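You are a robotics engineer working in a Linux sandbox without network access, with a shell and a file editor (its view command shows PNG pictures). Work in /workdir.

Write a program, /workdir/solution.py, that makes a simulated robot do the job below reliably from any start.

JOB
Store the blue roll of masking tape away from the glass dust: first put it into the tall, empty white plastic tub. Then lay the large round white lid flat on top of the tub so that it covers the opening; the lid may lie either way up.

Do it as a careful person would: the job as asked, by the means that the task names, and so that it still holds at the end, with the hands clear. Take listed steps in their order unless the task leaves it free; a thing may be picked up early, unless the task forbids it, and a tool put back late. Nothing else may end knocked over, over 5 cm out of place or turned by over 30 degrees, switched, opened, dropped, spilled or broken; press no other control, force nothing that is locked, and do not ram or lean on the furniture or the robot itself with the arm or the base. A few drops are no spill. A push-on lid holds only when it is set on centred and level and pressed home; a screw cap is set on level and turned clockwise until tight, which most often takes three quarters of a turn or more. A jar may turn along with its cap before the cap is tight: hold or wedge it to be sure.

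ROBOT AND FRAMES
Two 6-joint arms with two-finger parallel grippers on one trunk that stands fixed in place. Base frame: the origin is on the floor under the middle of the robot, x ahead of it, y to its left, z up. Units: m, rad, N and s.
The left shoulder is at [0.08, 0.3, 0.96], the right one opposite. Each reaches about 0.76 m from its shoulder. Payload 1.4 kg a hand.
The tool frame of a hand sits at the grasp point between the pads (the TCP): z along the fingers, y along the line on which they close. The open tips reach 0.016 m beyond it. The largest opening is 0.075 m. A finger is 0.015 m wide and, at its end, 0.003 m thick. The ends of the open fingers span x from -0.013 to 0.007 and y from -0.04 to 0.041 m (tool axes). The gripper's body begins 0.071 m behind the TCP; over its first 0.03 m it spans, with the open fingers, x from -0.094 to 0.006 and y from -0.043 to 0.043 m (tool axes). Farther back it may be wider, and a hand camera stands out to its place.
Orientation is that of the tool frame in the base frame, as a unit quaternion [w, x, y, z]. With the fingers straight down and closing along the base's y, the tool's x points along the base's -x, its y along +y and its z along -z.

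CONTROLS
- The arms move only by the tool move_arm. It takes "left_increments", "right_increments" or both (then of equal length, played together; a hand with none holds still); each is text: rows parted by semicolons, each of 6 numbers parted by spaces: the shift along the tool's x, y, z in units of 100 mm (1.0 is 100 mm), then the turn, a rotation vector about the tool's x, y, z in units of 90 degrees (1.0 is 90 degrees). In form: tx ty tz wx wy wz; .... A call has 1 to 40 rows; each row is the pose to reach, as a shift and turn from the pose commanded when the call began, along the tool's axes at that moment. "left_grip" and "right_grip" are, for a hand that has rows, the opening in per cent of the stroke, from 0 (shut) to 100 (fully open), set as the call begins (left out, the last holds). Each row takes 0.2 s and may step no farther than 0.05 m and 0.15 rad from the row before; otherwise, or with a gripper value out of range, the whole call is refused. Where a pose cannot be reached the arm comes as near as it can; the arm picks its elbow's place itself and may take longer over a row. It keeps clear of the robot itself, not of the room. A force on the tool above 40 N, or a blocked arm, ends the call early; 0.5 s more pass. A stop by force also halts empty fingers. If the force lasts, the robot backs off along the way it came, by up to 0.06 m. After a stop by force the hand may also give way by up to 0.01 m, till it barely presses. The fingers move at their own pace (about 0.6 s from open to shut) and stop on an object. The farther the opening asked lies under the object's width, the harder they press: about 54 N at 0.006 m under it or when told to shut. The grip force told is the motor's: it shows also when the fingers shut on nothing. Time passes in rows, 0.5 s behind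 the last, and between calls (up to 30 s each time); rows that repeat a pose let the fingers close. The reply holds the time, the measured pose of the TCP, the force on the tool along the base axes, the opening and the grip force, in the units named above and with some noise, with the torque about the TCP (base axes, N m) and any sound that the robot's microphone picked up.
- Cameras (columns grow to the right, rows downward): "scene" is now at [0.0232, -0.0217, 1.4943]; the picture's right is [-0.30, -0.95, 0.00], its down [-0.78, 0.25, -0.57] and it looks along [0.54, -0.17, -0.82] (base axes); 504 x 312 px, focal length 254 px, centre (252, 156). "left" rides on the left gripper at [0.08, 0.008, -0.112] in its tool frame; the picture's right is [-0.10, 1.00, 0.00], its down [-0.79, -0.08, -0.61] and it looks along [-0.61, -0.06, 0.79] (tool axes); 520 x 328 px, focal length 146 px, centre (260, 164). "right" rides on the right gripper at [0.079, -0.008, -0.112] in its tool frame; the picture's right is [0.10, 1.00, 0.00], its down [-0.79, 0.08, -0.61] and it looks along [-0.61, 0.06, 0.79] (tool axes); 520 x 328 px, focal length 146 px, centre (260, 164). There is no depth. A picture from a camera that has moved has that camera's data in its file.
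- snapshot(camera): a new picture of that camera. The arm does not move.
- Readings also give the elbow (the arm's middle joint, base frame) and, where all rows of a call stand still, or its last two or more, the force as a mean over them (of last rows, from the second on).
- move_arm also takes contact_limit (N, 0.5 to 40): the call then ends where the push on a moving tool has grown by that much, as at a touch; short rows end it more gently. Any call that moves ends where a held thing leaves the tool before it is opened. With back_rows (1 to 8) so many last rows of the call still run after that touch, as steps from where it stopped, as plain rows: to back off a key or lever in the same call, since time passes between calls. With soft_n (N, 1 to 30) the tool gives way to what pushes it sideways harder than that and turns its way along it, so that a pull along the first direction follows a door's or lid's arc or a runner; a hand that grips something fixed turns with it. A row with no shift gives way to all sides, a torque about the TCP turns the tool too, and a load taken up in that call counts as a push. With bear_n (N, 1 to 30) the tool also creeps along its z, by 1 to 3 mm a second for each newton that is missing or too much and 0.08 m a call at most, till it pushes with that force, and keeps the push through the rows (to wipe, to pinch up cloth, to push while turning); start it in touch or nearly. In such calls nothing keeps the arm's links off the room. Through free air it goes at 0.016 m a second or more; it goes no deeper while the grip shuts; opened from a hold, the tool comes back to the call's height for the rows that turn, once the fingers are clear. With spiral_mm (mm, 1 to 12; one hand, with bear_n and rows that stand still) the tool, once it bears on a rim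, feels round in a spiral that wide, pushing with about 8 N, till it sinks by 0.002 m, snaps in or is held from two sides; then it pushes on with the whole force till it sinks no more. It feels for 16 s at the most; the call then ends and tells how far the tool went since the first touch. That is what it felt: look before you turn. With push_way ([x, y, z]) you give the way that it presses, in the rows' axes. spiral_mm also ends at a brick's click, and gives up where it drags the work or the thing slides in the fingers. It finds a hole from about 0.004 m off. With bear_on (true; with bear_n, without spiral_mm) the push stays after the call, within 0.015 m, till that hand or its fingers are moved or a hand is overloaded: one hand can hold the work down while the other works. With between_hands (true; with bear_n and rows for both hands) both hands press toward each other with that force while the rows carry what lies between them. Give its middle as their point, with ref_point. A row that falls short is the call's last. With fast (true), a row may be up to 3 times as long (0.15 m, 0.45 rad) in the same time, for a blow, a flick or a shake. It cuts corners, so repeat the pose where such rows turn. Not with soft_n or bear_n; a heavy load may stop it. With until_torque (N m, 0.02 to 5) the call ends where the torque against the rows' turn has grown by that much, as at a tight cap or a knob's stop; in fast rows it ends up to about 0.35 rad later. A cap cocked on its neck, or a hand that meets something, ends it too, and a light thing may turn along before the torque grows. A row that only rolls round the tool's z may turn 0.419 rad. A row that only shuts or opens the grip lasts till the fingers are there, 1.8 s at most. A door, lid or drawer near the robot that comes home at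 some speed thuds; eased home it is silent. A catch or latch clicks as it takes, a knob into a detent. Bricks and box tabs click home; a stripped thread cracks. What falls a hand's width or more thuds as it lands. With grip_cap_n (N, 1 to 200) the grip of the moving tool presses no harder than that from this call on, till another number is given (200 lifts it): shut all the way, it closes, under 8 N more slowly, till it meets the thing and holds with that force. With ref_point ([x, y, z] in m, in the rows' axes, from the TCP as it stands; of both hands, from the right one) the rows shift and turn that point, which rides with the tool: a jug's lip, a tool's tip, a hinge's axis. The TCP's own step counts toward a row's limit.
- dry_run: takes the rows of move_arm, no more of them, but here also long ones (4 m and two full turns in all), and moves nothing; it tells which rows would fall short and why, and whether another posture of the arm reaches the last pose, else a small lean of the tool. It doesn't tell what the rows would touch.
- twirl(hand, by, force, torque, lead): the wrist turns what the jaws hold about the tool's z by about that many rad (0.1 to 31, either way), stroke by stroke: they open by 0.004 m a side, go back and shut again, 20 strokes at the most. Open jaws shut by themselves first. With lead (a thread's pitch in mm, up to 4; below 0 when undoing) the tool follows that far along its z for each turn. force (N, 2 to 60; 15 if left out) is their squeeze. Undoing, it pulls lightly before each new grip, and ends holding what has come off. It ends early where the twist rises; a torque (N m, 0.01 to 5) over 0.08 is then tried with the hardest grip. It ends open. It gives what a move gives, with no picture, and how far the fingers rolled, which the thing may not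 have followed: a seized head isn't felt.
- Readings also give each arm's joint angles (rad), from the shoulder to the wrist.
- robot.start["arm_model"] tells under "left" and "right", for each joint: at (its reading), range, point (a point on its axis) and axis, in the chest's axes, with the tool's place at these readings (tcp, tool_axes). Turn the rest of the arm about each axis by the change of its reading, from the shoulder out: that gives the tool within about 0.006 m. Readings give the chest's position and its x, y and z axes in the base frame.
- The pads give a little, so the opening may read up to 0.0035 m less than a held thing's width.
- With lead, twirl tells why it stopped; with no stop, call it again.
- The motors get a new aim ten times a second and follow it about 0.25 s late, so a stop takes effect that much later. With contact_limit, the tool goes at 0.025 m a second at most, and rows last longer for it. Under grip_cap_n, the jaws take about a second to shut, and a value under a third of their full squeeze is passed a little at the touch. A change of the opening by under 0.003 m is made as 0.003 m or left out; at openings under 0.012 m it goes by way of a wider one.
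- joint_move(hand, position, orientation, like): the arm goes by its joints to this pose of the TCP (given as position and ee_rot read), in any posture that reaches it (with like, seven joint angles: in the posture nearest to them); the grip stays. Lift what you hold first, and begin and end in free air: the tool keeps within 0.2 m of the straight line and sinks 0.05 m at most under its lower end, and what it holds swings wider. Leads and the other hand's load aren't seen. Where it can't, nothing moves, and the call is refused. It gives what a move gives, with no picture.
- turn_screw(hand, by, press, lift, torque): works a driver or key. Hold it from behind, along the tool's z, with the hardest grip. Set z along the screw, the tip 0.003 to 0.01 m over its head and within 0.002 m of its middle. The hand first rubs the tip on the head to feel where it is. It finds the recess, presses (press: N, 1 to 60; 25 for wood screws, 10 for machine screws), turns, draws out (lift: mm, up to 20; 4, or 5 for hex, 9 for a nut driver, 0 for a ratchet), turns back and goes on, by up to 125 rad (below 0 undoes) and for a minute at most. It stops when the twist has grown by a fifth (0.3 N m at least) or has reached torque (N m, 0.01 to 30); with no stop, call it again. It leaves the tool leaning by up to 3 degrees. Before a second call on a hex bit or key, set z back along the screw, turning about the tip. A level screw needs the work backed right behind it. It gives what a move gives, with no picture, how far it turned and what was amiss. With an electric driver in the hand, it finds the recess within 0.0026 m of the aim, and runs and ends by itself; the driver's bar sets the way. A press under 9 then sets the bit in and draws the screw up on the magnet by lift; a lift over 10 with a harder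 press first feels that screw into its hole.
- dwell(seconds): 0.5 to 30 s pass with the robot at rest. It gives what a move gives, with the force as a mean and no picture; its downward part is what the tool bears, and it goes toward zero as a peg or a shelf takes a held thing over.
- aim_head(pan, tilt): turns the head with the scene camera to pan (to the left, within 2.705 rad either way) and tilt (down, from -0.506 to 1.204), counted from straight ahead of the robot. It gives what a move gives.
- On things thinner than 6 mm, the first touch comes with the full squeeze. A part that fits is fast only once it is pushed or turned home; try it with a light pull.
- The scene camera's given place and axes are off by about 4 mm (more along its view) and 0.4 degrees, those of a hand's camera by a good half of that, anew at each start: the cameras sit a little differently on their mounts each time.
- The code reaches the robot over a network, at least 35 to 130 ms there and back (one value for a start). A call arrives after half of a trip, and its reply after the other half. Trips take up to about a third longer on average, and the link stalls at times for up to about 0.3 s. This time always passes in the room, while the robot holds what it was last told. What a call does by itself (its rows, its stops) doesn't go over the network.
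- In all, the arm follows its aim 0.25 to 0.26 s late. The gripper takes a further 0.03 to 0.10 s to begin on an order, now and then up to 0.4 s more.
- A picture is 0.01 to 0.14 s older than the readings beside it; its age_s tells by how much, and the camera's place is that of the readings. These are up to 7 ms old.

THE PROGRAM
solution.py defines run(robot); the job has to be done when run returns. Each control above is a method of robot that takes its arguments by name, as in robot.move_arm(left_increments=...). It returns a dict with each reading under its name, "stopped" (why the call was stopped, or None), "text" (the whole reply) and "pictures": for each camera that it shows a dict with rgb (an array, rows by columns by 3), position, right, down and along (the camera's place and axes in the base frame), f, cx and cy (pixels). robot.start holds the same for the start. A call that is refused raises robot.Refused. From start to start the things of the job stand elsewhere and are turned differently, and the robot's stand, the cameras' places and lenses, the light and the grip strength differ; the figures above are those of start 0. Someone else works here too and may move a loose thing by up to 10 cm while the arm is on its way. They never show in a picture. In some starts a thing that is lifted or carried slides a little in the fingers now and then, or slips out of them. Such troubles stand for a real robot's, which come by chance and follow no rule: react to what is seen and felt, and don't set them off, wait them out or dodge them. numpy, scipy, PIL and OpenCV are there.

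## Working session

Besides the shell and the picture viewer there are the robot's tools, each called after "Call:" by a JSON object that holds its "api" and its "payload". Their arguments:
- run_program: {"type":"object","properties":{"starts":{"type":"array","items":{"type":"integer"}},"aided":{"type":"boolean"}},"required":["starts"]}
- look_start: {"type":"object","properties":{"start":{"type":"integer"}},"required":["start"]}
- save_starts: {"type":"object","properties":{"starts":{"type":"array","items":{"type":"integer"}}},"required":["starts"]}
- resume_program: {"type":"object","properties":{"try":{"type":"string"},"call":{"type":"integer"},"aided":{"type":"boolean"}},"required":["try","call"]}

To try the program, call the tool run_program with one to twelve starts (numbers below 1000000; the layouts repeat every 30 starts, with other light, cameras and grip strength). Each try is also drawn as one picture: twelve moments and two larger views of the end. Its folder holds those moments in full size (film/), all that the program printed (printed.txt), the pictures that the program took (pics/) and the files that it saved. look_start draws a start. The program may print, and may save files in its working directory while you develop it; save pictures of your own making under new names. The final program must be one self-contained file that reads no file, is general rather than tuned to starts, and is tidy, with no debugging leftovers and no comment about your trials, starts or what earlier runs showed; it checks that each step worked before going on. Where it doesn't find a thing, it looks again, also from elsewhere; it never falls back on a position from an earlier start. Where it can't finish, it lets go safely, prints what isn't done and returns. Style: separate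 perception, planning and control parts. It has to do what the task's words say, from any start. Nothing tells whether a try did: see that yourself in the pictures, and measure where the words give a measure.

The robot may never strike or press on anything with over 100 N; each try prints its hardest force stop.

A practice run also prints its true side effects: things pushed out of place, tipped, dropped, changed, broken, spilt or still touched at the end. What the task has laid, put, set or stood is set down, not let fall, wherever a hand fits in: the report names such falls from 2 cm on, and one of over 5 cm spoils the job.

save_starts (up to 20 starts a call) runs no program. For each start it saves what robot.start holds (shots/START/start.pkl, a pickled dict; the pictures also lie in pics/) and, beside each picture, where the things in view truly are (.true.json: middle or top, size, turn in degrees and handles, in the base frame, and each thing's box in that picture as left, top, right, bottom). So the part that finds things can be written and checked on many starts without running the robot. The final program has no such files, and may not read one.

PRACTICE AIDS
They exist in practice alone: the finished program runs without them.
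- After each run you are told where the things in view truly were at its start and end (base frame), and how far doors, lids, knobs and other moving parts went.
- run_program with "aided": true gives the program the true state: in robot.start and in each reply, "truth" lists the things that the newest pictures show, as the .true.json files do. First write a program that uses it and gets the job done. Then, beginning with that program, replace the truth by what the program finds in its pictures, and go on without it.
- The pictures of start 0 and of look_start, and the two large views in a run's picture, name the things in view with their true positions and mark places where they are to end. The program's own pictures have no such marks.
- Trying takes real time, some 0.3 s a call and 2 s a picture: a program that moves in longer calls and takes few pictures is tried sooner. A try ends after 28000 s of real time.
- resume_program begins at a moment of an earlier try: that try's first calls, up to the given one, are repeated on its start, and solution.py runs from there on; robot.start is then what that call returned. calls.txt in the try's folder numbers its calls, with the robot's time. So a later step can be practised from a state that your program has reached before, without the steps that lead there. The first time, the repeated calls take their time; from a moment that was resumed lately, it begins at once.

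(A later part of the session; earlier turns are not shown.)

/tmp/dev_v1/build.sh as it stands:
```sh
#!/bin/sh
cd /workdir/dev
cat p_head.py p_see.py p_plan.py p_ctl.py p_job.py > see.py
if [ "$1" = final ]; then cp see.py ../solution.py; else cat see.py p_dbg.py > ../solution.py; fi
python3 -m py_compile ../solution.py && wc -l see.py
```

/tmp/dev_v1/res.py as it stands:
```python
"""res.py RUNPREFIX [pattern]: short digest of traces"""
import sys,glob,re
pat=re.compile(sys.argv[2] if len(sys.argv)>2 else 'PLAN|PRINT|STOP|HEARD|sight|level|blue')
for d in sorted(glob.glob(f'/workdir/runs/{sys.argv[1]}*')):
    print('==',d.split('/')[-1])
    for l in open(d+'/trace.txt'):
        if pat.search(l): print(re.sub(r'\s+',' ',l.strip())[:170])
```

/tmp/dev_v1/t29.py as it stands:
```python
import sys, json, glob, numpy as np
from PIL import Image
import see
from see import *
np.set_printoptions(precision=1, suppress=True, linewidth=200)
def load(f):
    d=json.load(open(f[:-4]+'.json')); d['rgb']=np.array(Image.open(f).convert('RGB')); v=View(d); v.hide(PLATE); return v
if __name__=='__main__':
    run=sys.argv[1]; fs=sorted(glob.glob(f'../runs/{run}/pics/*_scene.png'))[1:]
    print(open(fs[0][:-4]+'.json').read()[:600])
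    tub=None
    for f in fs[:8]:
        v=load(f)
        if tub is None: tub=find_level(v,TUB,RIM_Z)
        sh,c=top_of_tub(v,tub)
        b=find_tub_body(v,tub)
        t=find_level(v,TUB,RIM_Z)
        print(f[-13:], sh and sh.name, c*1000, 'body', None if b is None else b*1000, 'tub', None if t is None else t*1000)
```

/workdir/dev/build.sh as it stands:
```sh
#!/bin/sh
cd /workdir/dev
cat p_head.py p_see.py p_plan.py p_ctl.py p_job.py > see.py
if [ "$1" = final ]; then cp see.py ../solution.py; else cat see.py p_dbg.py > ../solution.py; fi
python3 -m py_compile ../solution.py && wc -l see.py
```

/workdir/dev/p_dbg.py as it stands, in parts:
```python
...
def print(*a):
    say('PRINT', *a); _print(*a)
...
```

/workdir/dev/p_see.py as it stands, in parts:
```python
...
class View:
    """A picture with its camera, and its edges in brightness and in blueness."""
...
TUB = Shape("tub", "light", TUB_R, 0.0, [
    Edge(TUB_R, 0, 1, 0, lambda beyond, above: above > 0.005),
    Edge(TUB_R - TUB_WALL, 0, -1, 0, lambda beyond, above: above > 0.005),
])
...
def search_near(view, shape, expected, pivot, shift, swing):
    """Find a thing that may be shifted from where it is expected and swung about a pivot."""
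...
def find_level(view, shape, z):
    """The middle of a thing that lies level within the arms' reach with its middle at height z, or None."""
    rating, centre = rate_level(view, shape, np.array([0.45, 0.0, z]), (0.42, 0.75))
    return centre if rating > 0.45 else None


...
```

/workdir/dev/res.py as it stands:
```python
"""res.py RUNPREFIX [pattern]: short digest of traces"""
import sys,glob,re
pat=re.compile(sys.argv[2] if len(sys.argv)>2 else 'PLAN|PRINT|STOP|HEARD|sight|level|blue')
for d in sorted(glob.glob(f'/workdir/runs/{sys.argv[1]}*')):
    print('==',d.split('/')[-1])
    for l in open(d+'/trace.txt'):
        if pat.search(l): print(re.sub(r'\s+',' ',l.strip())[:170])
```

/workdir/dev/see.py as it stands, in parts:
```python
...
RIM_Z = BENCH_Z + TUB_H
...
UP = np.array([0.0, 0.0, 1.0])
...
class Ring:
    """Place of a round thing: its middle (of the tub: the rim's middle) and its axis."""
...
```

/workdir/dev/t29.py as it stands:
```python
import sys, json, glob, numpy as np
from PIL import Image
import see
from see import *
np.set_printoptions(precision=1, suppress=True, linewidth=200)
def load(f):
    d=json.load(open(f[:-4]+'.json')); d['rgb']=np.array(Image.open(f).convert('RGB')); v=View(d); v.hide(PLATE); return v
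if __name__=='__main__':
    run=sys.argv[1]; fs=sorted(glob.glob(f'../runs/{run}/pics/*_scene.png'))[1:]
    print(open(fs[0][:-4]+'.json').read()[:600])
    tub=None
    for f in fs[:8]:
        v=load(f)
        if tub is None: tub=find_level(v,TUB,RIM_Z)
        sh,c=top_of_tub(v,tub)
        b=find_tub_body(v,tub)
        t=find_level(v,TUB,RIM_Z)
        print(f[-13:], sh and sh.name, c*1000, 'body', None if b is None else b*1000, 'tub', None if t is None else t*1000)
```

Call:
{"api": "run_program", "payload": {"starts": [829,922,169,199], "aided": true}}

```text
start 829: the program ran to its end; ended at 138 s after 71 calls; force stops 0; side effects: none; picture: runs/020_start829/film.png
truly, at the start (base frame, m): masking tape middle [0.272, 0.211, 0.752], turned -118.0 degrees; kiln wash tub middle [0.617, -0.154, 0.865], turned -70.0 degrees; kiln wash tub lid middle [0.445, 0.049, 0.749], turned -45.0 degrees; lighter button middle [0.437, 0.277, 0.761], slid to -0.0 (shut 0.0, open 0.006); spark lighter middle [0.458, 0.256, 0.75], turned -45.0 degrees; glass mashing tweezers middle [0.477, 0.301, 0.748], turned -45.0 degrees; tweezer arm middle [0.501, 0.294, 0.748], turned to -0.0 degrees (shut 0.0, open 5.0); tungsten pick middle [0.499, 0.343, 0.747], turned -45.0 degrees; graphite reamer middle [0.521, 0.362, 0.749], turned -45.0 degrees; coral base on its handle middle [0.235, 0.505, 0.767], turned -45.0 degrees; graphite paddle middle [0.582, 0.373, 0.75], turned -45.0 degrees; marker pen middle [0.163, 0.332, 0.749], turned -45.0 degrees; blue wave on its handle middle [0.429, 0.518, 0.77], turned 46.0 degrees; ultraviolet hand lamp middle [0.624, 0.09, 0.754], turned -45.0 degrees; frit dish middle [0.693, 0.205, 0.753], turned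 -45.0 degrees; green turtle on its handle middle [0.399, 0.604, 0.748], turned 45.0 degrees
truly, at the end (base frame, m): masking tape middle [0.664, -0.155, 0.8], turned -59.0 degrees; kiln wash tub middle [0.617, -0.154, 0.865], turned -70.0 degrees; kiln wash tub lid middle [0.619, -0.155, 0.999], turned -61.0 degrees; coral base on its handle middle [0.235, 0.505, 0.767], turned -45.0 degrees; clear glass tube middle [0.297, 0.692, 0.766], turned 45.0 degrees; marker pen middle [0.163, 0.332, 0.749], turned -45.0 degrees; thin clear rod middle [0.276, 0.714, 0.761], turned 45.0 degrees; luminescent green rod middle [0.258, 0.739, 0.761], turned 45.0 degrees; rod rack middle [0.244, 0.746, 0.753], turned -45.0 degrees; blue wave on its handle middle [0.429, 0.518, 0.77], turned 46.0 degrees; green turtle on its handle middle [0.399, 0.604, 0.748], turned 45.0 degrees
truly, parts that move: lighter button slides from 0 (shut) to 6 (open) mm: -0 at the start, -0 to -0 on the way, -0 at the end; tweezer arm turns from 0 (shut) to 5 (open) degrees: -0 at the start, -0 to -0 on the way, -0 at the end; hood fan switch turns from 0 (shut) to 90 (open) degrees: 0 at the start, 0 to 0 on the way, 0 at the end
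Done: the tape is in the tub and the lid covers it.

start 922: the program ran to its end; ended at 209 s after 109 calls; force stops 0; side effects: none; picture: runs/020_start922/film.png
truly, at the start (base frame, m): masking tape middle [0.555, 0.135, 0.752], turned 160.0 degrees; kiln wash tub middle [0.443, -0.474, 0.865], turned -1.0 degrees; kiln wash tub lid middle [0.501, -0.108, 0.749], turned 11.0 degrees; marker pen middle [0.5, 0.32, 0.749], turned -90.0 degrees; coral base on its handle middle [0.674, 0.391, 0.767], turned -90.0 degrees; ultraviolet hand lamp middle [0.655, -0.177, 0.754], turned -90.0 degrees; lid middle [0.735, -0.295, 0.81], turned -90.0 degrees; spark lighter middle [0.655, 0.058, 0.75], turned -90.0 degrees; quench jar middle [0.725, -0.38, 0.79], turned -90.0 degrees; lighter button middle [0.655, 0.087, 0.761], slid to -0.0 (shut 0.0, open 0.006); coral frit jar middle [0.735, -0.295, 0.776], turned -90.0 degrees; lid middle [0.75, -0.23, 0.81], turned -90.0 degrees; scrap glass tin middle [0.7, -0.485, 0.77], turned -90.0 degrees; cobalt frit jar middle [0.75, -0.23, 0.776], turned -90.0 degrees; glass mashing tweezers middle [0.7, 0.075, 0.748], turned -90.0 degrees; tungsten pick middle [0.745, 0.09, 0.747], turned -90.0 degrees
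truly, at the end (base frame, m): masking tape middle [0.436, -0.496, 0.8], turned 54.0 degrees; kiln wash tub middle [0.443, -0.474, 0.865], turned -1.0 degrees; kiln wash tub lid middle [0.443, -0.475, 0.999], turned -28.0 degrees
truly, parts that move: lighter button slides from 0 (shut) to 6 (open) mm: -0 at the start, -0 to -0 on the way, -0 at the end; tweezer arm turns from 0 (shut) to 5 (open) degrees: -0 at the start, -0 to -0 on the way, -0 at the end; ultraviolet lamp slider slides from 0 (shut) to 8 (open) mm: -0 at the start, -0 to -0 on the way, -0 at the end; hood fan switch turns from 0 (shut) to 90 (open) degrees: 0 at the start, 0 to 0 on the way, 0 at the end; kiln rod flap turns from 0 (shut) to 120 (open) degrees: -0 at the start, -0 to -0 on the way, -0 at the end; kiln door turns from 0 (shut) to 92 (open) degrees: 0 at the start, 0 to 0 on the way, 0 at the end; top drawer slides from 0 (shut) to 290 (open) mm: 0 at the start, 0 to 0 on the way, 0 at the end
Setback: the tape isn't where it was.
Setback: the tape left the left hand.
Setback: the tape left the left hand.
Done: the tape is in the tub and the lid covers it.

start 169: the program ran to its end; ended at 165 s after 81 calls; force stops 0; side effects: none; picture: runs/020_start169/film.png
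truly, at the start (base frame, m): masking tape middle [0.272, 0.211, 0.752], turned -118.0 degrees; kiln wash tub middle [0.617, -0.154, 0.865], turned -70.0 degrees; kiln wash tub lid middle [0.445, 0.049, 0.749], turned -45.0 degrees; lighter button middle [0.437, 0.277, 0.761], slid to -0.0 (shut 0.0, open 0.006); spark lighter middle [0.458, 0.256, 0.75], turned -45.0 degrees; glass mashing tweezers middle [0.477, 0.301, 0.748], turned -45.0 degrees; tweezer arm middle [0.501, 0.294, 0.748], turned to -0.0 degrees (shut 0.0, open 5.0); tungsten pick middle [0.499, 0.343, 0.747], turned -45.0 degrees; graphite reamer middle [0.521, 0.362, 0.749], turned -45.0 degrees; coral base on its handle middle [0.235, 0.505, 0.767], turned -45.0 degrees; graphite paddle middle [0.582, 0.373, 0.75], turned -45.0 degrees; marker pen middle [0.163, 0.332, 0.749], turned -45.0 degrees; blue wave on its handle middle [0.429, 0.518, 0.77], turned 46.0 degrees; ultraviolet hand lamp middle [0.624, 0.09, 0.754], turned -45.0 degrees; frit dish middle [0.693, 0.205, 0.753], turned -45.0 degrees; green turtle on its handle middle [0.399, 0.604, 0.748], turned 45.0 degrees
truly, at the end (base frame, m): masking tape middle [0.613, -0.178, 0.756], turned -84.0 degrees; kiln wash tub middle [0.616, -0.155, 0.865], turned -70.0 degrees; kiln wash tub lid middle [0.617, -0.154, 0.999], turned -61.0 degrees; coral base on its handle middle [0.235, 0.505, 0.767], turned -45.0 degrees; clear glass tube middle [0.297, 0.692, 0.766], turned 45.0 degrees; marker pen middle [0.163, 0.332, 0.749], turned -45.0 degrees; thin clear rod middle [0.276, 0.714, 0.761], turned 45.0 degrees; luminescent green rod middle [0.258, 0.739, 0.761], turned 45.0 degrees; white glass rod middle [0.228, 0.752, 0.761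], turned 45.0 degrees; coral glass rod middle [0.205, 0.772, 0.761], turned 45.0 degrees; rod rack middle [0.244, 0.746, 0.753], turned -45.0 degrees; blue wave on its handle middle [0.429, 0.518, 0.77], turned 46.0 degrees; green turtle on its handle middle [0.399, 0.604, 0.748], turned 45.0 degrees
truly, parts that move: lighter button slides from 0 (shut) to 6 (open) mm: -0 at the start, -0 to -0 on the way, -0 at the end; tweezer arm turns from 0 (shut) to 5 (open) degrees: -0 at the start, -0 to -0 on the way, -0 at the end; hood fan switch turns from 0 (shut) to 90 (open) degrees: 0 at the start, 0 to 0 on the way, 0 at the end
Setback: the tape isn't where it was.
Done: the tape is in the tub and the lid covers it.

start 199: the program ran to its end; ended at 136 s after 71 calls; force stops 0; side effects: none; picture: runs/020_start199/film.png
truly, at the start (base frame, m): masking tape middle [0.272, 0.211, 0.752], turned -118.0 degrees; kiln wash tub middle [0.617, -0.154, 0.865], turned -70.0 degrees; kiln wash tub lid middle [0.445, 0.049, 0.749], turned -45.0 degrees; lighter button middle [0.437, 0.277, 0.761], slid to -0.0 (shut 0.0, open 0.006); spark lighter middle [0.458, 0.256, 0.75], turned -45.0 degrees; glass mashing tweezers middle [0.477, 0.301, 0.748], turned -45.0 degrees; tweezer arm middle [0.501, 0.294, 0.748], turned to -0.0 degrees (shut 0.0, open 5.0); tungsten pick middle [0.499, 0.343, 0.747], turned -45.0 degrees; graphite reamer middle [0.521, 0.362, 0.749], turned -45.0 degrees; coral base on its handle middle [0.235, 0.505, 0.767], turned -45.0 degrees; graphite paddle middle [0.582, 0.373, 0.75], turned -45.0 degrees; marker pen middle [0.163, 0.332, 0.749], turned -45.0 degrees; blue wave on its handle middle [0.429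, 0.518, 0.77], turned 46.0 degrees; ultraviolet hand lamp middle [0.624, 0.09, 0.754], turned -45.0 degrees; frit dish middle [0.693, 0.205, 0.753], turned -45.0 degrees; green turtle on its handle middle [0.399, 0.604, 0.748], turned 45.0 degrees
truly, at the end (base frame, m): masking tape middle [0.639, -0.134, 0.8], turned -84.0 degrees; kiln wash tub middle [0.617, -0.154, 0.865], turned -70.0 degrees; kiln wash tub lid middle [0.617, -0.155, 0.999], turned -54.0 degrees; coral base on its handle middle [0.235, 0.505, 0.767], turned -45.0 degrees; clear glass tube middle [0.297, 0.692, 0.766], turned 45.0 degrees; marker pen middle [0.163, 0.332, 0.749], turned -45.0 degrees; thin clear rod middle [0.276, 0.714, 0.761], turned 45.0 degrees; luminescent green rod middle [0.258, 0.739, 0.761], turned 45.0 degrees; white glass rod middle [0.228, 0.752, 0.761], turned 45.0 degrees; coral glass rod middle [0.205, 0.772, 0.761], turned 45.0 degrees; rod rack middle [0.244, 0.746, 0.753], turned -45.0 degrees; blue wave on its handle middle [0.429, 0.518, 0.77], turned 46.0 degrees; green turtle on its handle middle [0.399, 0.604, 0.748], turned 45.0 degrees
truly, parts that move: lighter button slides from 0 (shut) to 6 (open) mm: -0 at the start, -0 to -0 on the way, -0 at the end; tweezer arm turns from 0 (shut) to 5 (open) degrees: -0 at the start, -0 to -0 on the way, -0 at the end; hood fan switch turns from 0 (shut) to 90 (open) degrees: 0 at the start, 0 to 0 on the way, 0 at the end
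Done: the tape is in the tub and the lid covers it.
```

```bash
cd /workdir/dev; ./build.sh final; python3 res.py 020_ 'PRINT|STOP|OFFSET \[|arc|PLAN lid'
```

```text
1299 see.py
== 020_start169
29.2 PRINT Setback: the tape isn't where it was.
124.5 PLAN lid right [ 8.3 105.2 8.3] slant 45 at [442.9 -59.2 760.8] carrier right [-0.7 0. -0.7] cost 1.2 2.2
152.2 pic 22 arc [ 0.7 -4.6 -6.1] agr 0.76 view 0.51
164.9 OFFSET [1.1 1.2 0. ] true [ 1. 1. 999.]
164.9 PRINT Done: the tape is in the tub and the lid covers it.
== 020_start199
96.7 PLAN lid right [ 8.3 105.2 8.3] slant 45 at [431.2 -49.9 760.8] carrier right [-0.7 0. -0.7] cost 1.3 2.4
123.8 pic 19 arc [-1.1 -1.2 -0.6] agr 0.80 view 0.52
135.9 OFFSET [ 0.4 -0.5 0. ] true [ 0. -1. 999.]
135.9 PRINT Done: the tape is in the tub and the lid covers it.
== 020_start829
97.3 PLAN lid right [ 8.3 105.2 8.3] slant 45 at [444.6 -53.6 760.8] carrier right [-0.7 0. -0.7] cost 1.2 2.3
125.3 pic 19 arc [-0.2 -5.4 -8.8] agr 0.78 view 0.52
137.5 OFFSET [ 1.3 -0.2 0. ] true [ 2. -1. 999.]
137.5 PRINT Done: the tape is in the tub and the lid covers it.
== 020_start922
29.4 PRINT Setback: the tape isn't where it was.
59.2 STOP stopped in row 7 (left hand): the held thing left the tool; the commanded pose is now the measured one
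59.2 PRINT Setback: the tape left the left hand.
85.3 STOP stopped in row 9 (left hand): the held thing left the tool; the commanded pose is now the measured one
85.3 PRINT Setback: the tape left the left hand.
172.8 PLAN lid right [ 6.4 105.2 11.1] slant 30 at [ 505.8 -214.1 761.9] carrier right [-0.5 0. -0.9] cost 0.1 0.4
199.5 pic 30 arc [-4.5 6.3 -0.8] agr 0.88 view 0.30
208.6 OFFSET [ 0.8 -1.3 0. ] true [ 0. -1. 999.]
208.6 PRINT Done: the tape is in the tub and the lid covers it.
```

```bash
cd /workdir/dev; ./build.sh final; cmp see.py ../solution.py && echo clean; awk 'length>120{print FILENAME": "FNR}' ../solution.py; grep -n -i -E 'truth|open\(|pickle|imwrite|debug|trial|\.save' ../solution.py; md5sum ../solution.py; diff /tmp/solution_v2.py ../solution.py; ls ../runs | sed 's/.*start//' | sort -nu | tr '\n' ' '
```

```text
1299 see.py
clean
b985a230132d505ae2d701870d7de18f  ../solution.py
172a173
> LID_SEEMS_FARTHER = 0.0018      # than the tub's rim at the same place, as their edges blur differently
391a393,394
>     if shape is LID:
>         centre = centre - LID_SEEMS_FARTHER * unit(at_height(centre - view.position, 0))
0 1 2 3 4 5 6 7 8 9 10 11 12 13 14 15 16 17 18 19 20 21 22 23 24 25 26 27 28 29 34 35 41 44 49 52 56 57 58 62 75 79 81 87 88 109 111 139 141 169 199 210 241 272 303 334 365 396 427 458 489 520 551 612 643 674 705 736 767 798 829 860 891 922 
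```

Call:
{"api": "run_program", "payload": {"starts": [953,984,1015,1046,1077,1108,1139,1170,1211,1249,1281,1312], "aided": false}}

```text
start 953: the program ran to its end; ended at 153 s after 81 calls; force stops 0; side effects: none; picture: runs/021_start953/film.png
truly, at the start (base frame, m): masking tape middle [0.463, 0.245, 0.752], turned 55.0 degrees; kiln wash tub middle [0.497, -0.288, 0.865], turned -109.0 degrees; kiln wash tub lid middle [0.477, 0.001, 0.749], turned 63.0 degrees; marker pen middle [0.5, 0.42, 0.749], turned -90.0 degrees; spark lighter middle [0.655, 0.158, 0.75], turned -90.0 degrees; lighter button middle [0.655, 0.187, 0.761], slid to -0.0 (shut 0.0, open 0.006); coral base on its handle middle [0.674, 0.491, 0.767], turned -90.0 degrees; glass mashing tweezers middle [0.7, 0.175, 0.748], turned -90.0 degrees; tweezer arm middle [0.712, 0.153, 0.748], turned to -0.0 degrees (shut 0.0, open 5.0); tungsten pick middle [0.745, 0.19, 0.747], turned -90.0 degrees; ultraviolet hand lamp middle [0.655, -0.077, 0.754], turned -90.0 degrees; graphite reamer middle [0.775, 0.188, 0.749], turned -90.0 degrees; quench jar middle [0.725, -0.28, 0.79], turned -90.0 degrees; scrap glass tin middle [0.7, -0.385, 0.77], turned -90.0 degrees; lid middle [0.735, -0.195, 0.81], turned -90.0 degrees
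truly, at the end (base frame, m): masking tape middle [0.502, -0.303, 0.8], turned -100.0 degrees; kiln wash tub middle [0.497, -0.288, 0.865], turned -109.0 degrees; kiln wash tub lid middle [0.495, -0.286, 0.999], turned 82.0 degrees
truly, parts that move: lighter button slides from 0 (shut) to 6 (open) mm: -0 at the start, -0 to -0 on the way, -0 at the end; tweezer arm turns from 0 (shut) to 5 (open) degrees: -0 at the start, -0 to -0 on the way, -0 at the end; kiln door turns from 0 (shut) to 92 (open) degrees: 0 at the start, 0 to 0 on the way, 0 at the end; kiln rod flap turns from 0 (shut) to 120 (open) degrees: -0 at the start, -0 to -0 on the way, -0 at the end
Setback: the tape isn't where it was.
Done: the tape is in the tub and the lid covers it.

start 984: the program ran to its end; ended at 138 s after 71 calls; force stops 0; side effects: none; picture: runs/021_start984/film.png
truly, at the start (base frame, m): masking tape middle [0.537, 0.174, 0.752], turned 63.0 degrees; kiln wash tub middle [0.539, -0.408, 0.865], turned 54.0 degrees; kiln wash tub lid middle [0.506, -0.057, 0.749], turned -93.0 degrees; marker pen middle [0.55, 0.37, 0.749], turned -90.0 degrees; coral base on its handle middle [0.724, 0.441, 0.767], turned -90.0 degrees; spark lighter middle [0.705, 0.108, 0.75], turned -90.0 degrees; lighter button middle [0.705, 0.137, 0.761], slid to -0.0 (shut 0.0, open 0.006); glass mashing tweezers middle [0.75, 0.125, 0.748], turned -90.0 degrees; tweezer arm middle [0.762, 0.103, 0.748], turned to -0.0 degrees (shut 0.0, open 5.0); tungsten pick middle [0.795, 0.14, 0.747], turned -90.0 degrees
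truly, at the end (base frame, m): masking tape middle [0.543, -0.431, 0.8], turned -104.0 degrees; kiln wash tub middle [0.539, -0.408, 0.865], turned 54.0 degrees; kiln wash tub lid middle [0.54, -0.406, 0.999], turned -132.0 degrees
truly, parts that move: lighter button slides from 0 (shut) to 6 (open) mm: -0 at the start, -0 to -0 on the way, -0 at the end; tweezer arm turns from 0 (shut) to 5 (open) degrees: -0 at the start, -0 to -0 on the way, -0 at the end; kiln door turns from 0 (shut) to 92 (open) degrees: 0 at the start, 0 to 0 on the way, 0 at the end; kiln rod flap turns from 0 (shut) to 120 (open) degrees: -0 at the start, -0 to -0 on the way, -0 at the end; top drawer slides from 0 (shut) to 290 (open) mm: 0 at the start, 0 to 0 on the way, 0 at the end; ultraviolet lamp slider slides from 0 (shut) to 8 (open) mm: -0 at the start, -0 to -0 on the way, -0 at the end
Done: the tape is in the tub and the lid covers it.

start 1015: the program ran to its end; ended at 157 s after 81 calls; force stops 0; side effects: none; picture: runs/021_start1015/film.png
truly, at the start (base frame, m): masking tape middle [0.521, 0.281, 0.752], turned 178.0 degrees; kiln wash tub middle [0.535, -0.278, 0.865], turned 126.0 degrees; kiln wash tub lid middle [0.51, 0.038, 0.749], turned 92.0 degrees; marker pen middle [0.55, 0.42, 0.749], turned -90.0 degrees; spark lighter middle [0.705, 0.158, 0.75], turned -90.0 degrees; lighter button middle [0.705, 0.187, 0.761], slid to -0.0 (shut 0.0, open 0.006); coral base on its handle middle [0.724, 0.491, 0.767], turned -90.0 degrees; glass mashing tweezers middle [0.75, 0.175, 0.748], turned -90.0 degrees; tweezer arm middle [0.762, 0.153, 0.748], turned to -0.0 degrees (shut 0.0, open 5.0); tungsten pick middle [0.795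, 0.19, 0.747], turned -90.0 degrees
truly, at the end (base frame, m): masking tape middle [0.527, -0.281, 0.756], turned 22.0 degrees; kiln wash tub middle [0.536, -0.278, 0.865], turned 127.0 degrees; kiln wash tub lid middle [0.535, -0.278, 0.999], turned 57.0 degrees
truly, parts that move: lighter button slides from 0 (shut) to 6 (open) mm: -0 at the start, -0 to -0 on the way, -0 at the end; tweezer arm turns from 0 (shut) to 5 (open) degrees: -0 at the start, -0 to -0 on the way, -0 at the end; ultraviolet lamp slider slides from 0 (shut) to 8 (open) mm: -0 at the start, -0 to -0 on the way, -0 at the end; kiln rod flap turns from 0 (shut) to 120 (open) degrees: -0 at the start, -0 to -0 on the way, -0 at the end; kiln door turns from 0 (shut) to 92 (open) degrees: 0 at the start, 0 to 0 on the way, 0 at the end
Setback: the tape has moved.
Done: the tape is in the tub and the lid covers it.

start 1046: the program ran to its end; ended at 136 s after 71 calls; force stops 0; side effects: none; picture: runs/021_start1046/film.png
truly, at the start (base frame, m): masking tape middle [0.515, 0.158, 0.752], turned -73.0 degrees; kiln wash tub middle [0.457, -0.44, 0.865], turned 84.0 degrees; kiln wash tub lid middle [0.486, -0.061, 0.749], turned 179.0 degrees; marker pen middle [0.5, 0.32, 0.749], turned -90.0 degrees; coral base on its handle middle [0.674, 0.391, 0.767], turned -90.0 degrees; spark lighter middle [0.655, 0.058, 0.75], turned -90.0 degrees; lighter button middle [0.655, 0.087, 0.761], slid to -0.0 (shut 0.0, open 0.006); ultraviolet hand lamp middle [0.655, -0.177, 0.754], turned -90.0 degrees; glass mashing tweezers middle [0.7, 0.075, 0.748], turned -90.0 degrees; hood fan switch middle [0.615, 0.64, 0.777], turned to 0.0 degrees (shut 0.0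, open 90.0); tungsten pick middle [0.745, 0.09, 0.747], turned -90.0 degrees; tweezer arm middle [0.712, 0.053, 0.748], turned to -0.0 degrees (shut 0.0, open 5.0); lid middle [0.735, -0.295, 0.81], turned -90.0 degrees; quench jar middle [0.725, -0.38, 0.79], turned -90.0 degrees; coral frit jar middle [0.735, -0.295, 0.776], turned -90.0 degrees; graphite reamer middle [0.775, 0.088, 0.749], turned -90.0 degrees
truly, at the end (base frame, m): masking tape middle [0.438, -0.453, 0.756], turned -121.0 degrees; kiln wash tub middle [0.458, -0.44, 0.865], turned 84.0 degrees; kiln wash tub lid middle [0.46, -0.442, 0.999], turned 138.0 degrees
truly, parts that move: lighter button slides from 0 (shut) to 6 (open) mm: -0 at the start, -0 to -0 on the way, -0 at the end; hood fan switch turns from 0 (shut) to 90 (open) degrees: 0 at the start, 0 to 0 on the way, 0 at the end; tweezer arm turns from 0 (shut) to 5 (open) degrees: -0 at the start, -0 to -0 on the way, -0 at the end; kiln rod flap turns from 0 (shut) to 120 (open) degrees: -0 at the start, -0 to -0 on the way, -0 at the end; kiln door turns from 0 (shut) to 92 (open) degrees: 0 at the start, 0 to 0 on the way, 0 at the end; ultraviolet lamp slider slides from 0 (shut) to 8 (open) mm: -0 at the start, -0 to -0 on the way, -0 at the end
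Done: the tape is in the tub and the lid covers it.

start 1077: the program ran to its end; ended at 151 s after 79 calls; force stops 0; side effects: none; picture: runs/021_start1077/film.png
truly, at the start (base frame, m): masking tape middle [0.533, 0.227, 0.752], turned -155.0 degrees; kiln wash tub middle [0.483, -0.316, 0.865], turned -35.0 degrees; kiln wash tub lid middle [0.489, -0.014, 0.749], turned -14.0 degrees; marker pen middle [0.5, 0.42, 0.749], turned -90.0 degrees
truly, at the end (base frame, m): masking tape middle [0.488, -0.3, 0.8], turned -100.0 degrees; kiln wash tub middle [0.483, -0.316, 0.865], turned -35.0 degrees; kiln wash tub lid middle [0.483, -0.314, 0.999], turned -24.0 degrees
truly, parts that move: lighter button slides from 0 (shut) to 6 (open) mm: -0 at the start, -0 to -0 on the way, -0 at the end; tweezer arm turns from 0 (shut) to 5 (open) degrees: -0 at the start, -0 to -0 on the way, -0 at the end; ultraviolet lamp slider slides from 0 (shut) to 8 (open) mm: -0 at the start, -0 to -0 on the way, -0 at the end; kiln door turns from 0 (shut) to 92 (open) degrees: 0 at the start, 0 to 0 on the way, 0 at the end; kiln rod flap turns from 0 (shut) to 120 (open) degrees: -0 at the start, -0 to -0 on the way, -0 at the end
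Setback: the tape isn't where it was.
Done: the tape is in the tub and the lid covers it.

start 1108: the program ran to its end; ended at 142 s after 71 calls; force stops 0; side effects: none; picture: runs/021_start1108/film.png
truly, at the start (base frame, m): masking tape middle [0.495, 0.082, 0.752], turned 24.0 degrees; kiln wash tub middle [0.55, -0.412, 0.865], turned -54.0 degrees; kiln wash tub lid middle [0.532, -0.13, 0.749], turned -10.0 degrees; marker pen middle [0.55, 0.32, 0.749], turned -90.0 degrees; coral base on its handle middle [0.724, 0.391, 0.767], turned -90.0 degrees; spark lighter middle [0.705, 0.058, 0.75], turned -90.0 degrees; lighter button middle [0.705, 0.087, 0.761], slid to -0.0 (shut 0.0, open 0.006); ultraviolet hand lamp middle [0.705, -0.177, 0.754], turned -90.0 degrees; glass mashing tweezers middle [0.75, 0.075, 0.748], turned -90.0 degrees; hood fan switch middle [0.665, 0.64, 0.777], turned to 0.0 degrees (shut 0.0, open 90.0)
truly, at the end (base frame, m): masking tape middle [0.538, -0.386, 0.8], turned -106.0 degrees; kiln wash tub middle [0.55, -0.411, 0.865], turned -54.0 degrees; kiln wash tub lid middle [0.552, -0.412, 0.999], turned -4.0 degrees
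truly, parts that move: lighter button slides from 0 (shut) to 6 (open) mm: -0 at the start, -0 to -0 on the way, -0 at the end; hood fan switch turns from 0 (shut) to 90 (open) degrees: 0 at the start, 0 to 0 on the way, 0 at the end; tweezer arm turns from 0 (shut) to 5 (open) degrees: -0 at the start, -0 to -0 on the way, -0 at the end; kiln door turns from 0 (shut) to 92 (open) degrees: 0 at the start, 0 to 0 on the way, 0 at the end; kiln rod flap turns from 0 (shut) to 120 (open) degrees: -0 at the start, -0 to -0 on the way, -0 at the end; ultraviolet lamp slider slides from 0 (shut) to 8 (open) mm: -0 at the start, -0 to -0 on the way, -0 at the end
Done: the tape is in the tub and the lid covers it.

start 1139: the program ran to its end; ended at 137 s after 71 calls; force stops 0; side effects: none; picture: runs/021_start1139/film.png
truly, at the start (base frame, m): masking tape middle [0.537, 0.248, 0.752], turned -81.0 degrees; kiln wash tub middle [0.508, -0.291, 0.865], turned -104.0 degrees; kiln wash tub lid middle [0.494, 0.046, 0.749], turned -9.0 degrees; marker pen middle [0.5, 0.42, 0.749], turned -90.0 degrees; spark lighter middle [0.655, 0.158, 0.75], turned -90.0 degrees; lighter button middle [0.655, 0.187, 0.761], slid to -0.0 (shut 0.0, open 0.006); coral base on its handle middle [0.674, 0.491, 0.767], turned -90.0 degrees; glass mashing tweezers middle [0.7, 0.175, 0.748], turned -90.0 degrees; tweezer arm middle [0.712, 0.153, 0.748], turned to -0.0 degrees (shut 0.0, open 5.0); tungsten pick middle [0.745, 0.19, 0.747], turned -90.0 degrees; graphite reamer middle [0.775, 0.188, 0.749], turned -90.0 degrees; scrap glass tin middle [0.7, -0.385, 0.77], turned -90.0 degrees; ultraviolet hand lamp middle [0.655, -0.077, 0.754], turned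 -90.0 degrees; quench jar middle [0.725, -0.28, 0.79], turned -90.0 degrees; lid middle [0.735, -0.195, 0.81], turned -90.0 degrees
truly, at the end (base frame, m): masking tape middle [0.513, -0.305, 0.8], turned -97.0 degrees; kiln wash tub middle [0.508, -0.291, 0.865], turned -104.0 degrees; kiln wash tub lid middle [0.509, -0.289, 0.999], turned -48.0 degrees
truly, parts that move: lighter button slides from 0 (shut) to 6 (open) mm: -0 at the start, -0 to -0 on the way, -0 at the end; tweezer arm turns from 0 (shut) to 5 (open) degrees: -0 at the start, -0 to -0 on the way, -0 at the end; ultraviolet lamp slider slides from 0 (shut) to 8 (open) mm: -0 at the start, -0 to -0 on the way, -0 at the end; kiln door turns from 0 (shut) to 92 (open) degrees: 0 at the start, 0 to 0 on the way, 0 at the end; kiln rod flap turns from 0 (shut) to 120 (open) degrees: -0 at the start, -0 to -0 on the way, -0 at the end
Done: the tape is in the tub and the lid covers it.

start 1170: the program ran to its end; ended at 146 s after 71 calls; force stops 0; side effects: none; picture: runs/021_start1170/film.png
truly, at the start (base frame, m): masking tape middle [0.523, 0.12, 0.752], turned -109.0 degrees; kiln wash tub middle [0.501, -0.37, 0.865], turned 2.0 degrees; kiln wash tub lid middle [0.509, -0.092, 0.749], turned -83.0 degrees; marker pen middle [0.55, 0.32, 0.749], turned -90.0 degrees; coral base on its handle middle [0.724, 0.391, 0.767], turned -90.0 degrees; spark lighter middle [0.705, 0.058, 0.75], turned -90.0 degrees; lighter button middle [0.705, 0.087, 0.761], slid to -0.0 (shut 0.0, open 0.006); ultraviolet hand lamp middle [0.705, -0.177, 0.754], turned -90.0 degrees; glass mashing tweezers middle [0.75, 0.075, 0.748], turned -90.0 degrees; hood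 fan switch middle [0.665, 0.64, 0.777], turned to 0.0 degrees (shut 0.0, open 90.0)
truly, at the end (base frame, m): masking tape middle [0.518, -0.351, 0.756], turned 1.0 degrees; kiln wash tub middle [0.502, -0.37, 0.865], turned 2.0 degrees; kiln wash tub lid middle [0.498, -0.367, 0.999], turned -96.0 degrees
truly, parts that move: lighter button slides from 0 (shut) to 6 (open) mm: -0 at the start, -0 to -0 on the way, -0 at the end; hood fan switch turns from 0 (shut) to 90 (open) degrees: 0 at the start, 0 to 0 on the way, 0 at the end; tweezer arm turns from 0 (shut) to 5 (open) degrees: -0 at the start, -0 to -0 on the way, -0 at the end; ultraviolet lamp slider slides from 0 (shut) to 8 (open) mm: -0 at the start, -0 to -0 on the way, -0 at the end
Done: the tape is in the tub and the lid covers it.

start 1211: the program ran to its end; ended at 136 s after 71 calls; force stops 0; side effects: none; picture: runs/021_start1211/film.png
truly, at the start (base frame, m): masking tape middle [0.473, 0.119, 0.752], turned 66.0 degrees; kiln wash tub middle [0.469, -0.425, 0.865], turned 44.0 degrees; kiln wash tub lid middle [0.482, -0.124, 0.749], turned -94.0 degrees; marker pen middle [0.5, 0.32, 0.749], turned -90.0 degrees; ultraviolet hand lamp middle [0.655, -0.177, 0.754], turned -90.0 degrees; coral base on its handle middle [0.674, 0.391, 0.767], turned -90.0 degrees; spark lighter middle [0.655, 0.058, 0.75], turned -90.0 degrees; lighter button middle [0.655, 0.087, 0.761], slid to -0.0 (shut 0.0, open 0.006); lid middle [0.735, -0.295, 0.81], turned -90.0 degrees; lid middle [0.75, -0.23, 0.81], turned -90.0 degrees; coral frit jar middle [0.735, -0.295, 0.776], turned -90.0 degrees; cobalt frit jar middle [0.75, -0.23, 0.776], turned -90.0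 degrees; quench jar middle [0.725, -0.38, 0.79], turned -90.0 degrees; glass mashing tweezers middle [0.7, 0.075, 0.748], turned -90.0 degrees; tungsten pick middle [0.745, 0.09, 0.747], turned -90.0 degrees; hood fan switch middle [0.615, 0.64, 0.777], turned to 0.0 degrees (shut 0.0, open 90.0)
truly, at the end (base frame, m): masking tape middle [0.506, -0.49, 0.8], turned 60.0 degrees; kiln wash tub middle [0.507, -0.467, 0.865], turned 44.0 degrees; kiln wash tub lid middle [0.509, -0.469, 0.999], turned -145.0 degrees
truly, parts that move: lighter button slides from 0 (shut) to 6 (open) mm: -0 at the start, -0 to -0 on the way, -0 at the end; hood fan switch turns from 0 (shut) to 90 (open) degrees: 0 at the start, 0 to 0 on the way, 0 at the end; tweezer arm turns from 0 (shut) to 5 (open) degrees: -0 at the start, -0 to -0 on the way, -0 at the end; kiln door turns from 0 (shut) to 92 (open) degrees: 0 at the start, 0 to 0 on the way, 0 at the end; kiln rod flap turns from 0 (shut) to 120 (open) degrees: -0 at the start, -0 to -0 on the way, -0 at the end; top drawer slides from 0 (shut) to 290 (open) mm: 0 at the start, 0 to 0 on the way, 0 at the end
Done: the tape is in the tub and the lid covers it.

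start 1249: the program ran to its end; ended at 136 s after 71 calls; force stops 0; side effects: none; picture: runs/021_start1249/film.png
truly, at the start (base frame, m): masking tape middle [0.272, 0.211, 0.752], turned -118.0 degrees; kiln wash tub middle [0.617, -0.154, 0.865], turned -70.0 degrees; kiln wash tub lid middle [0.445, 0.049, 0.749], turned -45.0 degrees; lighter button middle [0.437, 0.277, 0.761], slid to -0.0 (shut 0.0, open 0.006); spark lighter middle [0.458, 0.256, 0.75], turned -45.0 degrees; glass mashing tweezers middle [0.477, 0.301, 0.748], turned -45.0 degrees; tweezer arm middle [0.501, 0.294, 0.748], turned to -0.0 degrees (shut 0.0, open 5.0); tungsten pick middle [0.499, 0.343, 0.747], turned -45.0 degrees; graphite reamer middle [0.521, 0.362, 0.749], turned -45.0 degrees; coral base on its handle middle [0.235, 0.505, 0.767], turned -45.0 degrees; graphite paddle middle [0.582, 0.373, 0.75], turned -45.0 degrees; marker pen middle [0.163, 0.332, 0.749], turned -45.0 degrees; blue wave on its handle middle [0.429, 0.518, 0.77], turned 46.0 degrees; ultraviolet hand lamp middle [0.624, 0.09, 0.754], turned -45.0 degrees; frit dish middle [0.693, 0.205, 0.753], turned -45.0 degrees; green turtle on its handle middle [0.399, 0.604, 0.748], turned 45.0 degrees
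truly, at the end (base frame, m): masking tape middle [0.635, -0.152, 0.756], turned -44.0 degrees; kiln wash tub middle [0.617, -0.154, 0.865], turned -70.0 degrees; kiln wash tub lid middle [0.619, -0.153, 0.999], turned -51.0 degrees; coral base on its handle middle [0.235, 0.505, 0.767], turned -45.0 degrees; clear glass tube middle [0.297, 0.692, 0.766], turned 45.0 degrees; marker pen middle [0.163, 0.332, 0.749], turned -45.0 degrees; thin clear rod middle [0.276, 0.714, 0.761], turned 45.0 degrees; white glass rod middle [0.228, 0.752, 0.761], turned 45.0 degrees; luminescent green rod middle [0.258, 0.739, 0.761], turned 45.0 degrees; coral glass rod middle [0.205, 0.772, 0.761], turned 45.0 degrees; rod rack middle [0.244, 0.746, 0.753], turned -45.0 degrees; sea green glass rod middle [0.196, 0.805, 0.761], turned 45.0 degrees; blue wave on its handle middle [0.429, 0.518, 0.77], turned 46.0 degrees; green turtle on its handle middle [0.399, 0.604, 0.748], turned 45.0 degrees
truly, parts that move: lighter button slides from 0 (shut) to 6 (open) mm: -0 at the start, -0 to -0 on the way, -0 at the end; tweezer arm turns from 0 (shut) to 5 (open) degrees: -0 at the start, -0 to -0 on the way, -0 at the end; hood fan switch turns from 0 (shut) to 90 (open) degrees: 0 at the start, 0 to 0 on the way, 0 at the end
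Done: the tape is in the tub and the lid covers it.

start 1281: the program ran to its end; ended at 158 s after 78 calls; force stops 0; side effects: none; picture: runs/021_start1281/film.png
truly, at the start (base frame, m): masking tape middle [0.222, 0.477, 0.752], turned 121.0 degrees; kiln wash tub middle [0.593, 0.046, 0.865], turned 90.0 degrees; kiln wash tub lid middle [0.351, 0.273, 0.749], turned 58.0 degrees; coral base on its handle middle [0.129, 0.753, 0.767], turned -45.0 degrees; spark lighter middle [0.352, 0.504, 0.75], turned -45.0 degrees; marker pen middle [0.057, 0.58, 0.749], turned -45.0 degrees; tungsten pick middle [0.392, 0.59, 0.747], turned -45.0 degrees; glass mashing tweezers middle [0.371, 0.548, 0.748], turned -45.0 degrees; graphite reamer middle [0.415, 0.61, 0.749], turned -45.0 degrees; tweezer arm middle [0.395, 0.541, 0.748], turned to -0.0 degrees (shut 0.0, open 5.0); blue wave on its handle middle [0.323, 0.766, 0.77], turned 46.0 degrees; graphite paddle middle [0.476, 0.62, 0.75], turned -45.0 degrees; green turtle on its handle middle [0.293, 0.851, 0.748], turned 45.0 degrees; clear glass tube middle [0.191, 0.94, 0.766], turned 45.0 degrees; thin clear rod middle [0.17, 0.961, 0.761], turned 45.0 degrees; luminescent green rod middle [0.152, 0.986, 0.761], turned 45.0 degrees
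truly, at the end (base frame, m): kiln wash tub middle [0.594, 0.046, 0.865], turned 90.0 degrees; kiln wash tub lid middle [0.592, 0.047, 0.999], turned -23.0 degrees; coral base on its handle middle [0.129, 0.753, 0.767], turned -45.0 degrees; lighter button middle [0.331, 0.525, 0.761], slid to -0.0 (shut 0.0, open 0.006); spark lighter middle [0.352, 0.504, 0.75], turned -45.0 degrees; glass mashing tweezers middle [0.371, 0.548, 0.748], turned -45.0 degrees; tungsten pick middle [0.392, 0.59, 0.747], turned -45.0 degrees; tweezer arm middle [0.395, 0.541, 0.748], turned to -0.0 degrees (shut 0.0, open 5.0); graphite reamer middle [0.415, 0.61, 0.749], turned -45.0 degrees
truly, parts that move: tweezer arm turns from 0 (shut) to 5 (open) degrees: -0 at the start, -0 to -0 on the way, -0 at the end; lighter button slides from 0 (shut) to 6 (open) mm: -0 at the start, -0 to -0 on the way, -0 at the end; ultraviolet lamp slider slides from 0 (shut) to 8 (open) mm: -0 at the start, -0 to -0 on the way, -0 at the end; kiln door turns from 0 (shut) to 92 (open) degrees: 0 at the start, 0 to 0 on the way, 0 at the end; kiln rod flap turns from 0 (shut) to 120 (open) degrees: -0 at the start, -0 to -0 on the way, -0 at the end
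Setback: the tape isn't where it was.
Done: the tape is in the tub and the lid covers it.

start 1312: the program ran to its end; ended at 137 s after 71 calls; force stops 0; side effects: none; picture: runs/021_start1312/film.png
truly, at the start (base frame, m): masking tape middle [0.555, 0.135, 0.752], turned 160.0 degrees; kiln wash tub middle [0.443, -0.474, 0.865], turned -1.0 degrees; kiln wash tub lid middle [0.501, -0.108, 0.749], turned 11.0 degrees; marker pen middle [0.5, 0.32, 0.749], turned -90.0 degrees; coral base on its handle middle [0.674, 0.391, 0.767], turned -90.0 degrees; ultraviolet hand lamp middle [0.655, -0.177, 0.754], turned -90.0 degrees; lid middle [0.735, -0.295, 0.81], turned -90.0 degrees; spark lighter middle [0.655, 0.058, 0.75], turned -90.0 degrees; quench jar middle [0.725, -0.38, 0.79], turned -90.0 degrees; lighter button middle [0.655, 0.087, 0.761], slid to -0.0 (shut 0.0, open 0.006); coral frit jar middle [0.735, -0.295, 0.776], turned -90.0 degrees; lid middle [0.75, -0.23, 0.81], turned -90.0 degrees; scrap glass tin middle [0.7, -0.485, 0.77], turned -90.0 degrees; cobalt frit jar middle [0.75, -0.23, 0.776], turned -90.0 degrees; glass mashing tweezers middle [0.7, 0.075, 0.748], turned -90.0 degrees; tungsten pick middle [0.745, 0.09, 0.747], turned -90.0 degrees
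truly, at the end (base frame, m): masking tape middle [0.443, -0.5, 0.8], turned 56.0 degrees; kiln wash tub middle [0.443, -0.474, 0.865], turned 0.0 degrees; kiln wash tub lid middle [0.444, -0.477, 0.999], turned -29.0 degrees
truly, parts that move: lighter button slides from 0 (shut) to 6 (open) mm: -0 at the start, -0 to -0 on the way, -0 at the end; tweezer arm turns from 0 (shut) to 5 (open) degrees: -0 at the start, -0 to -0 on the way, -0 at the end; ultraviolet lamp slider slides from 0 (shut) to 8 (open) mm: -0 at the start, -0 to -0 on the way, -0 at the end; kiln rod flap turns from 0 (shut) to 120 (open) degrees: -0 at the start, -0 to -0 on the way, -0 at the end; kiln door turns from 0 (shut) to 92 (open) degrees: 0 at the start, 0 to 0 on the way, 0 at the end; top drawer slides from 0 (shut) to 290 (open) mm: 0 at the start, 0 to 0 on the way, 0 at the end
Done: the tape is in the tub and the lid covers it.
```

```bash
cd /workdir/dev; cat > t36.py <<'E'
from t29 import *
d='../runs/021_start1211'
for f in sorted(glob.glob(d+'/pics/*_scene.png')):
    v=load(f); t=find_level(v,TUB,RIM_Z); print(f[-13:], None if t is None else t*1000)
for f in sorted(glob.glob(d+'/pics/*_right.png'))[1:]:
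    v=View({**json.load(open(f[:-4]+'.json')),'rgb':np.array(Image.open(f).convert('RGB'))})
    r=[search_near(v,TUB,Ring(np.array(c),UP),v.position,0.008,0.06) for c in ((.469,-.425,.99),(.507,-.467,.99))]
    print(f[-13:], 'cam',v.position*1000, ['%.2f %s'%(x.score,x.ring.centre*1000) for x in r])
E
python3 t36.py; grep snapshot ../runs/021_start1211/calls.txt | tr '\n' ';'; ls ../runs/021_start1211/film
```

```text
000_scene.png None
010_scene.png [ 505.9 -461.5  990. ]
063_scene.png [ 506.  -461.5  990. ]
090_scene.png None
032_right.png cam [ 411.5 -103.  1045.3] ['0.00 [ 469. -425.  990.]', '0.00 [ 507. -467.  990.]']
034_right.png cam [ 415.9  -94.1 1002.9] ['0.00 [ 469. -425.  990.]', '0.00 [ 507. -467.  990.]']
036_right.png cam [ 433.2  -73.3 1000.7] ['0.00 [ 469. -425.  990.]', '0.00 [ 507. -467.  990.]']
048_right.png cam [ 380.2 -518.1 1195.5] ['0.74 [ 508.1 -473.1  991.7]', '0.74 [ 508.1 -473.1  991.7]']
050_right.png cam [ 390.8 -525.2 1174. ] ['0.45 [ 508.5 -470.5 1000. ]', '0.69 [ 508.5 -471.4  990.5]']
053_right.png cam [ 403.1 -531.9 1135.1] ['0.42 [ 496.7 -464.1 1002.5]', '0.64 [ 509.1 -468.   989.8]']
060_right.png cam [ 381.2 -516.1 1208.9] ['0.82 [ 508.2 -472.1  991.4]', '0.82 [ 508.2 -472.1  991.4]']
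067_right.png cam [ 382.  -257.1  929.5] ['0.00 [ 469. -425.  990.]', '0.00 [ 507. -467.  990.]']
069_right.png cam [ 377.7 -258.6  864.1] ['0.00 [ 469. -425.  990.]', '0.00 [ 507. -467.  990.]']
071_right.png cam [ 374.8 -253.5  843.5] ['0.00 [ 469. -425.  990.]', '0.00 [ 507. -467.  990.]']
077_right.png cam [ 374.8 -253.4  916.7] ['0.00 [ 469. -425.  990.]', '0.00 [ 507. -467.  990.]']
080_right.png cam [ 400.3 -321.3 1132.9] ['0.38 [ 488.9 -443.5  996.8]', '0.64 [ 509.7 -472.9  994.8]']
082_right.png cam [ 360.4 -437.2 1110.1] ['0.48 [ 492.8 -459.8 1028.3]', '0.41 [ 528.  -447.4 1028.6]']
084_right.png cam [ 339.  -464.7 1080.8] ['0.50 [ 478.6 -453.4 1013.2]', '0.50 [ 492.7 -465.4 1007.9]']
8 17.3 s snapshot;11 26.9 s snapshot;13 29.3 s snapshot;15 30.9 s snapshot;20 37.5 s snapshot;25 52.5 s snapshot;27 54.5 s snapshot;29 56.1 s snapshot;37 74.8 s snapshot;39 77.3 s snapshot;41 79.9 s snapshot;46 93.6 s snapshot;48 99.5 s snapshot;51 108.7 s snapshot;53 111.0 s snapshot;55 112.5 s snapshot;60 118.8 s snapshot;62 122.4 s snapshot;64 126.0 s snapshot;66 128.5 s snapshot;71 136.0 s snapshot;00_0s.png
01_16s.png
02_27s.png
03_37s.png
04_52s.png
05_63s.png
06_80s.png
07_93s.png
08_100s.png
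09_115s.png
10_130s.png
11_136s.png
```

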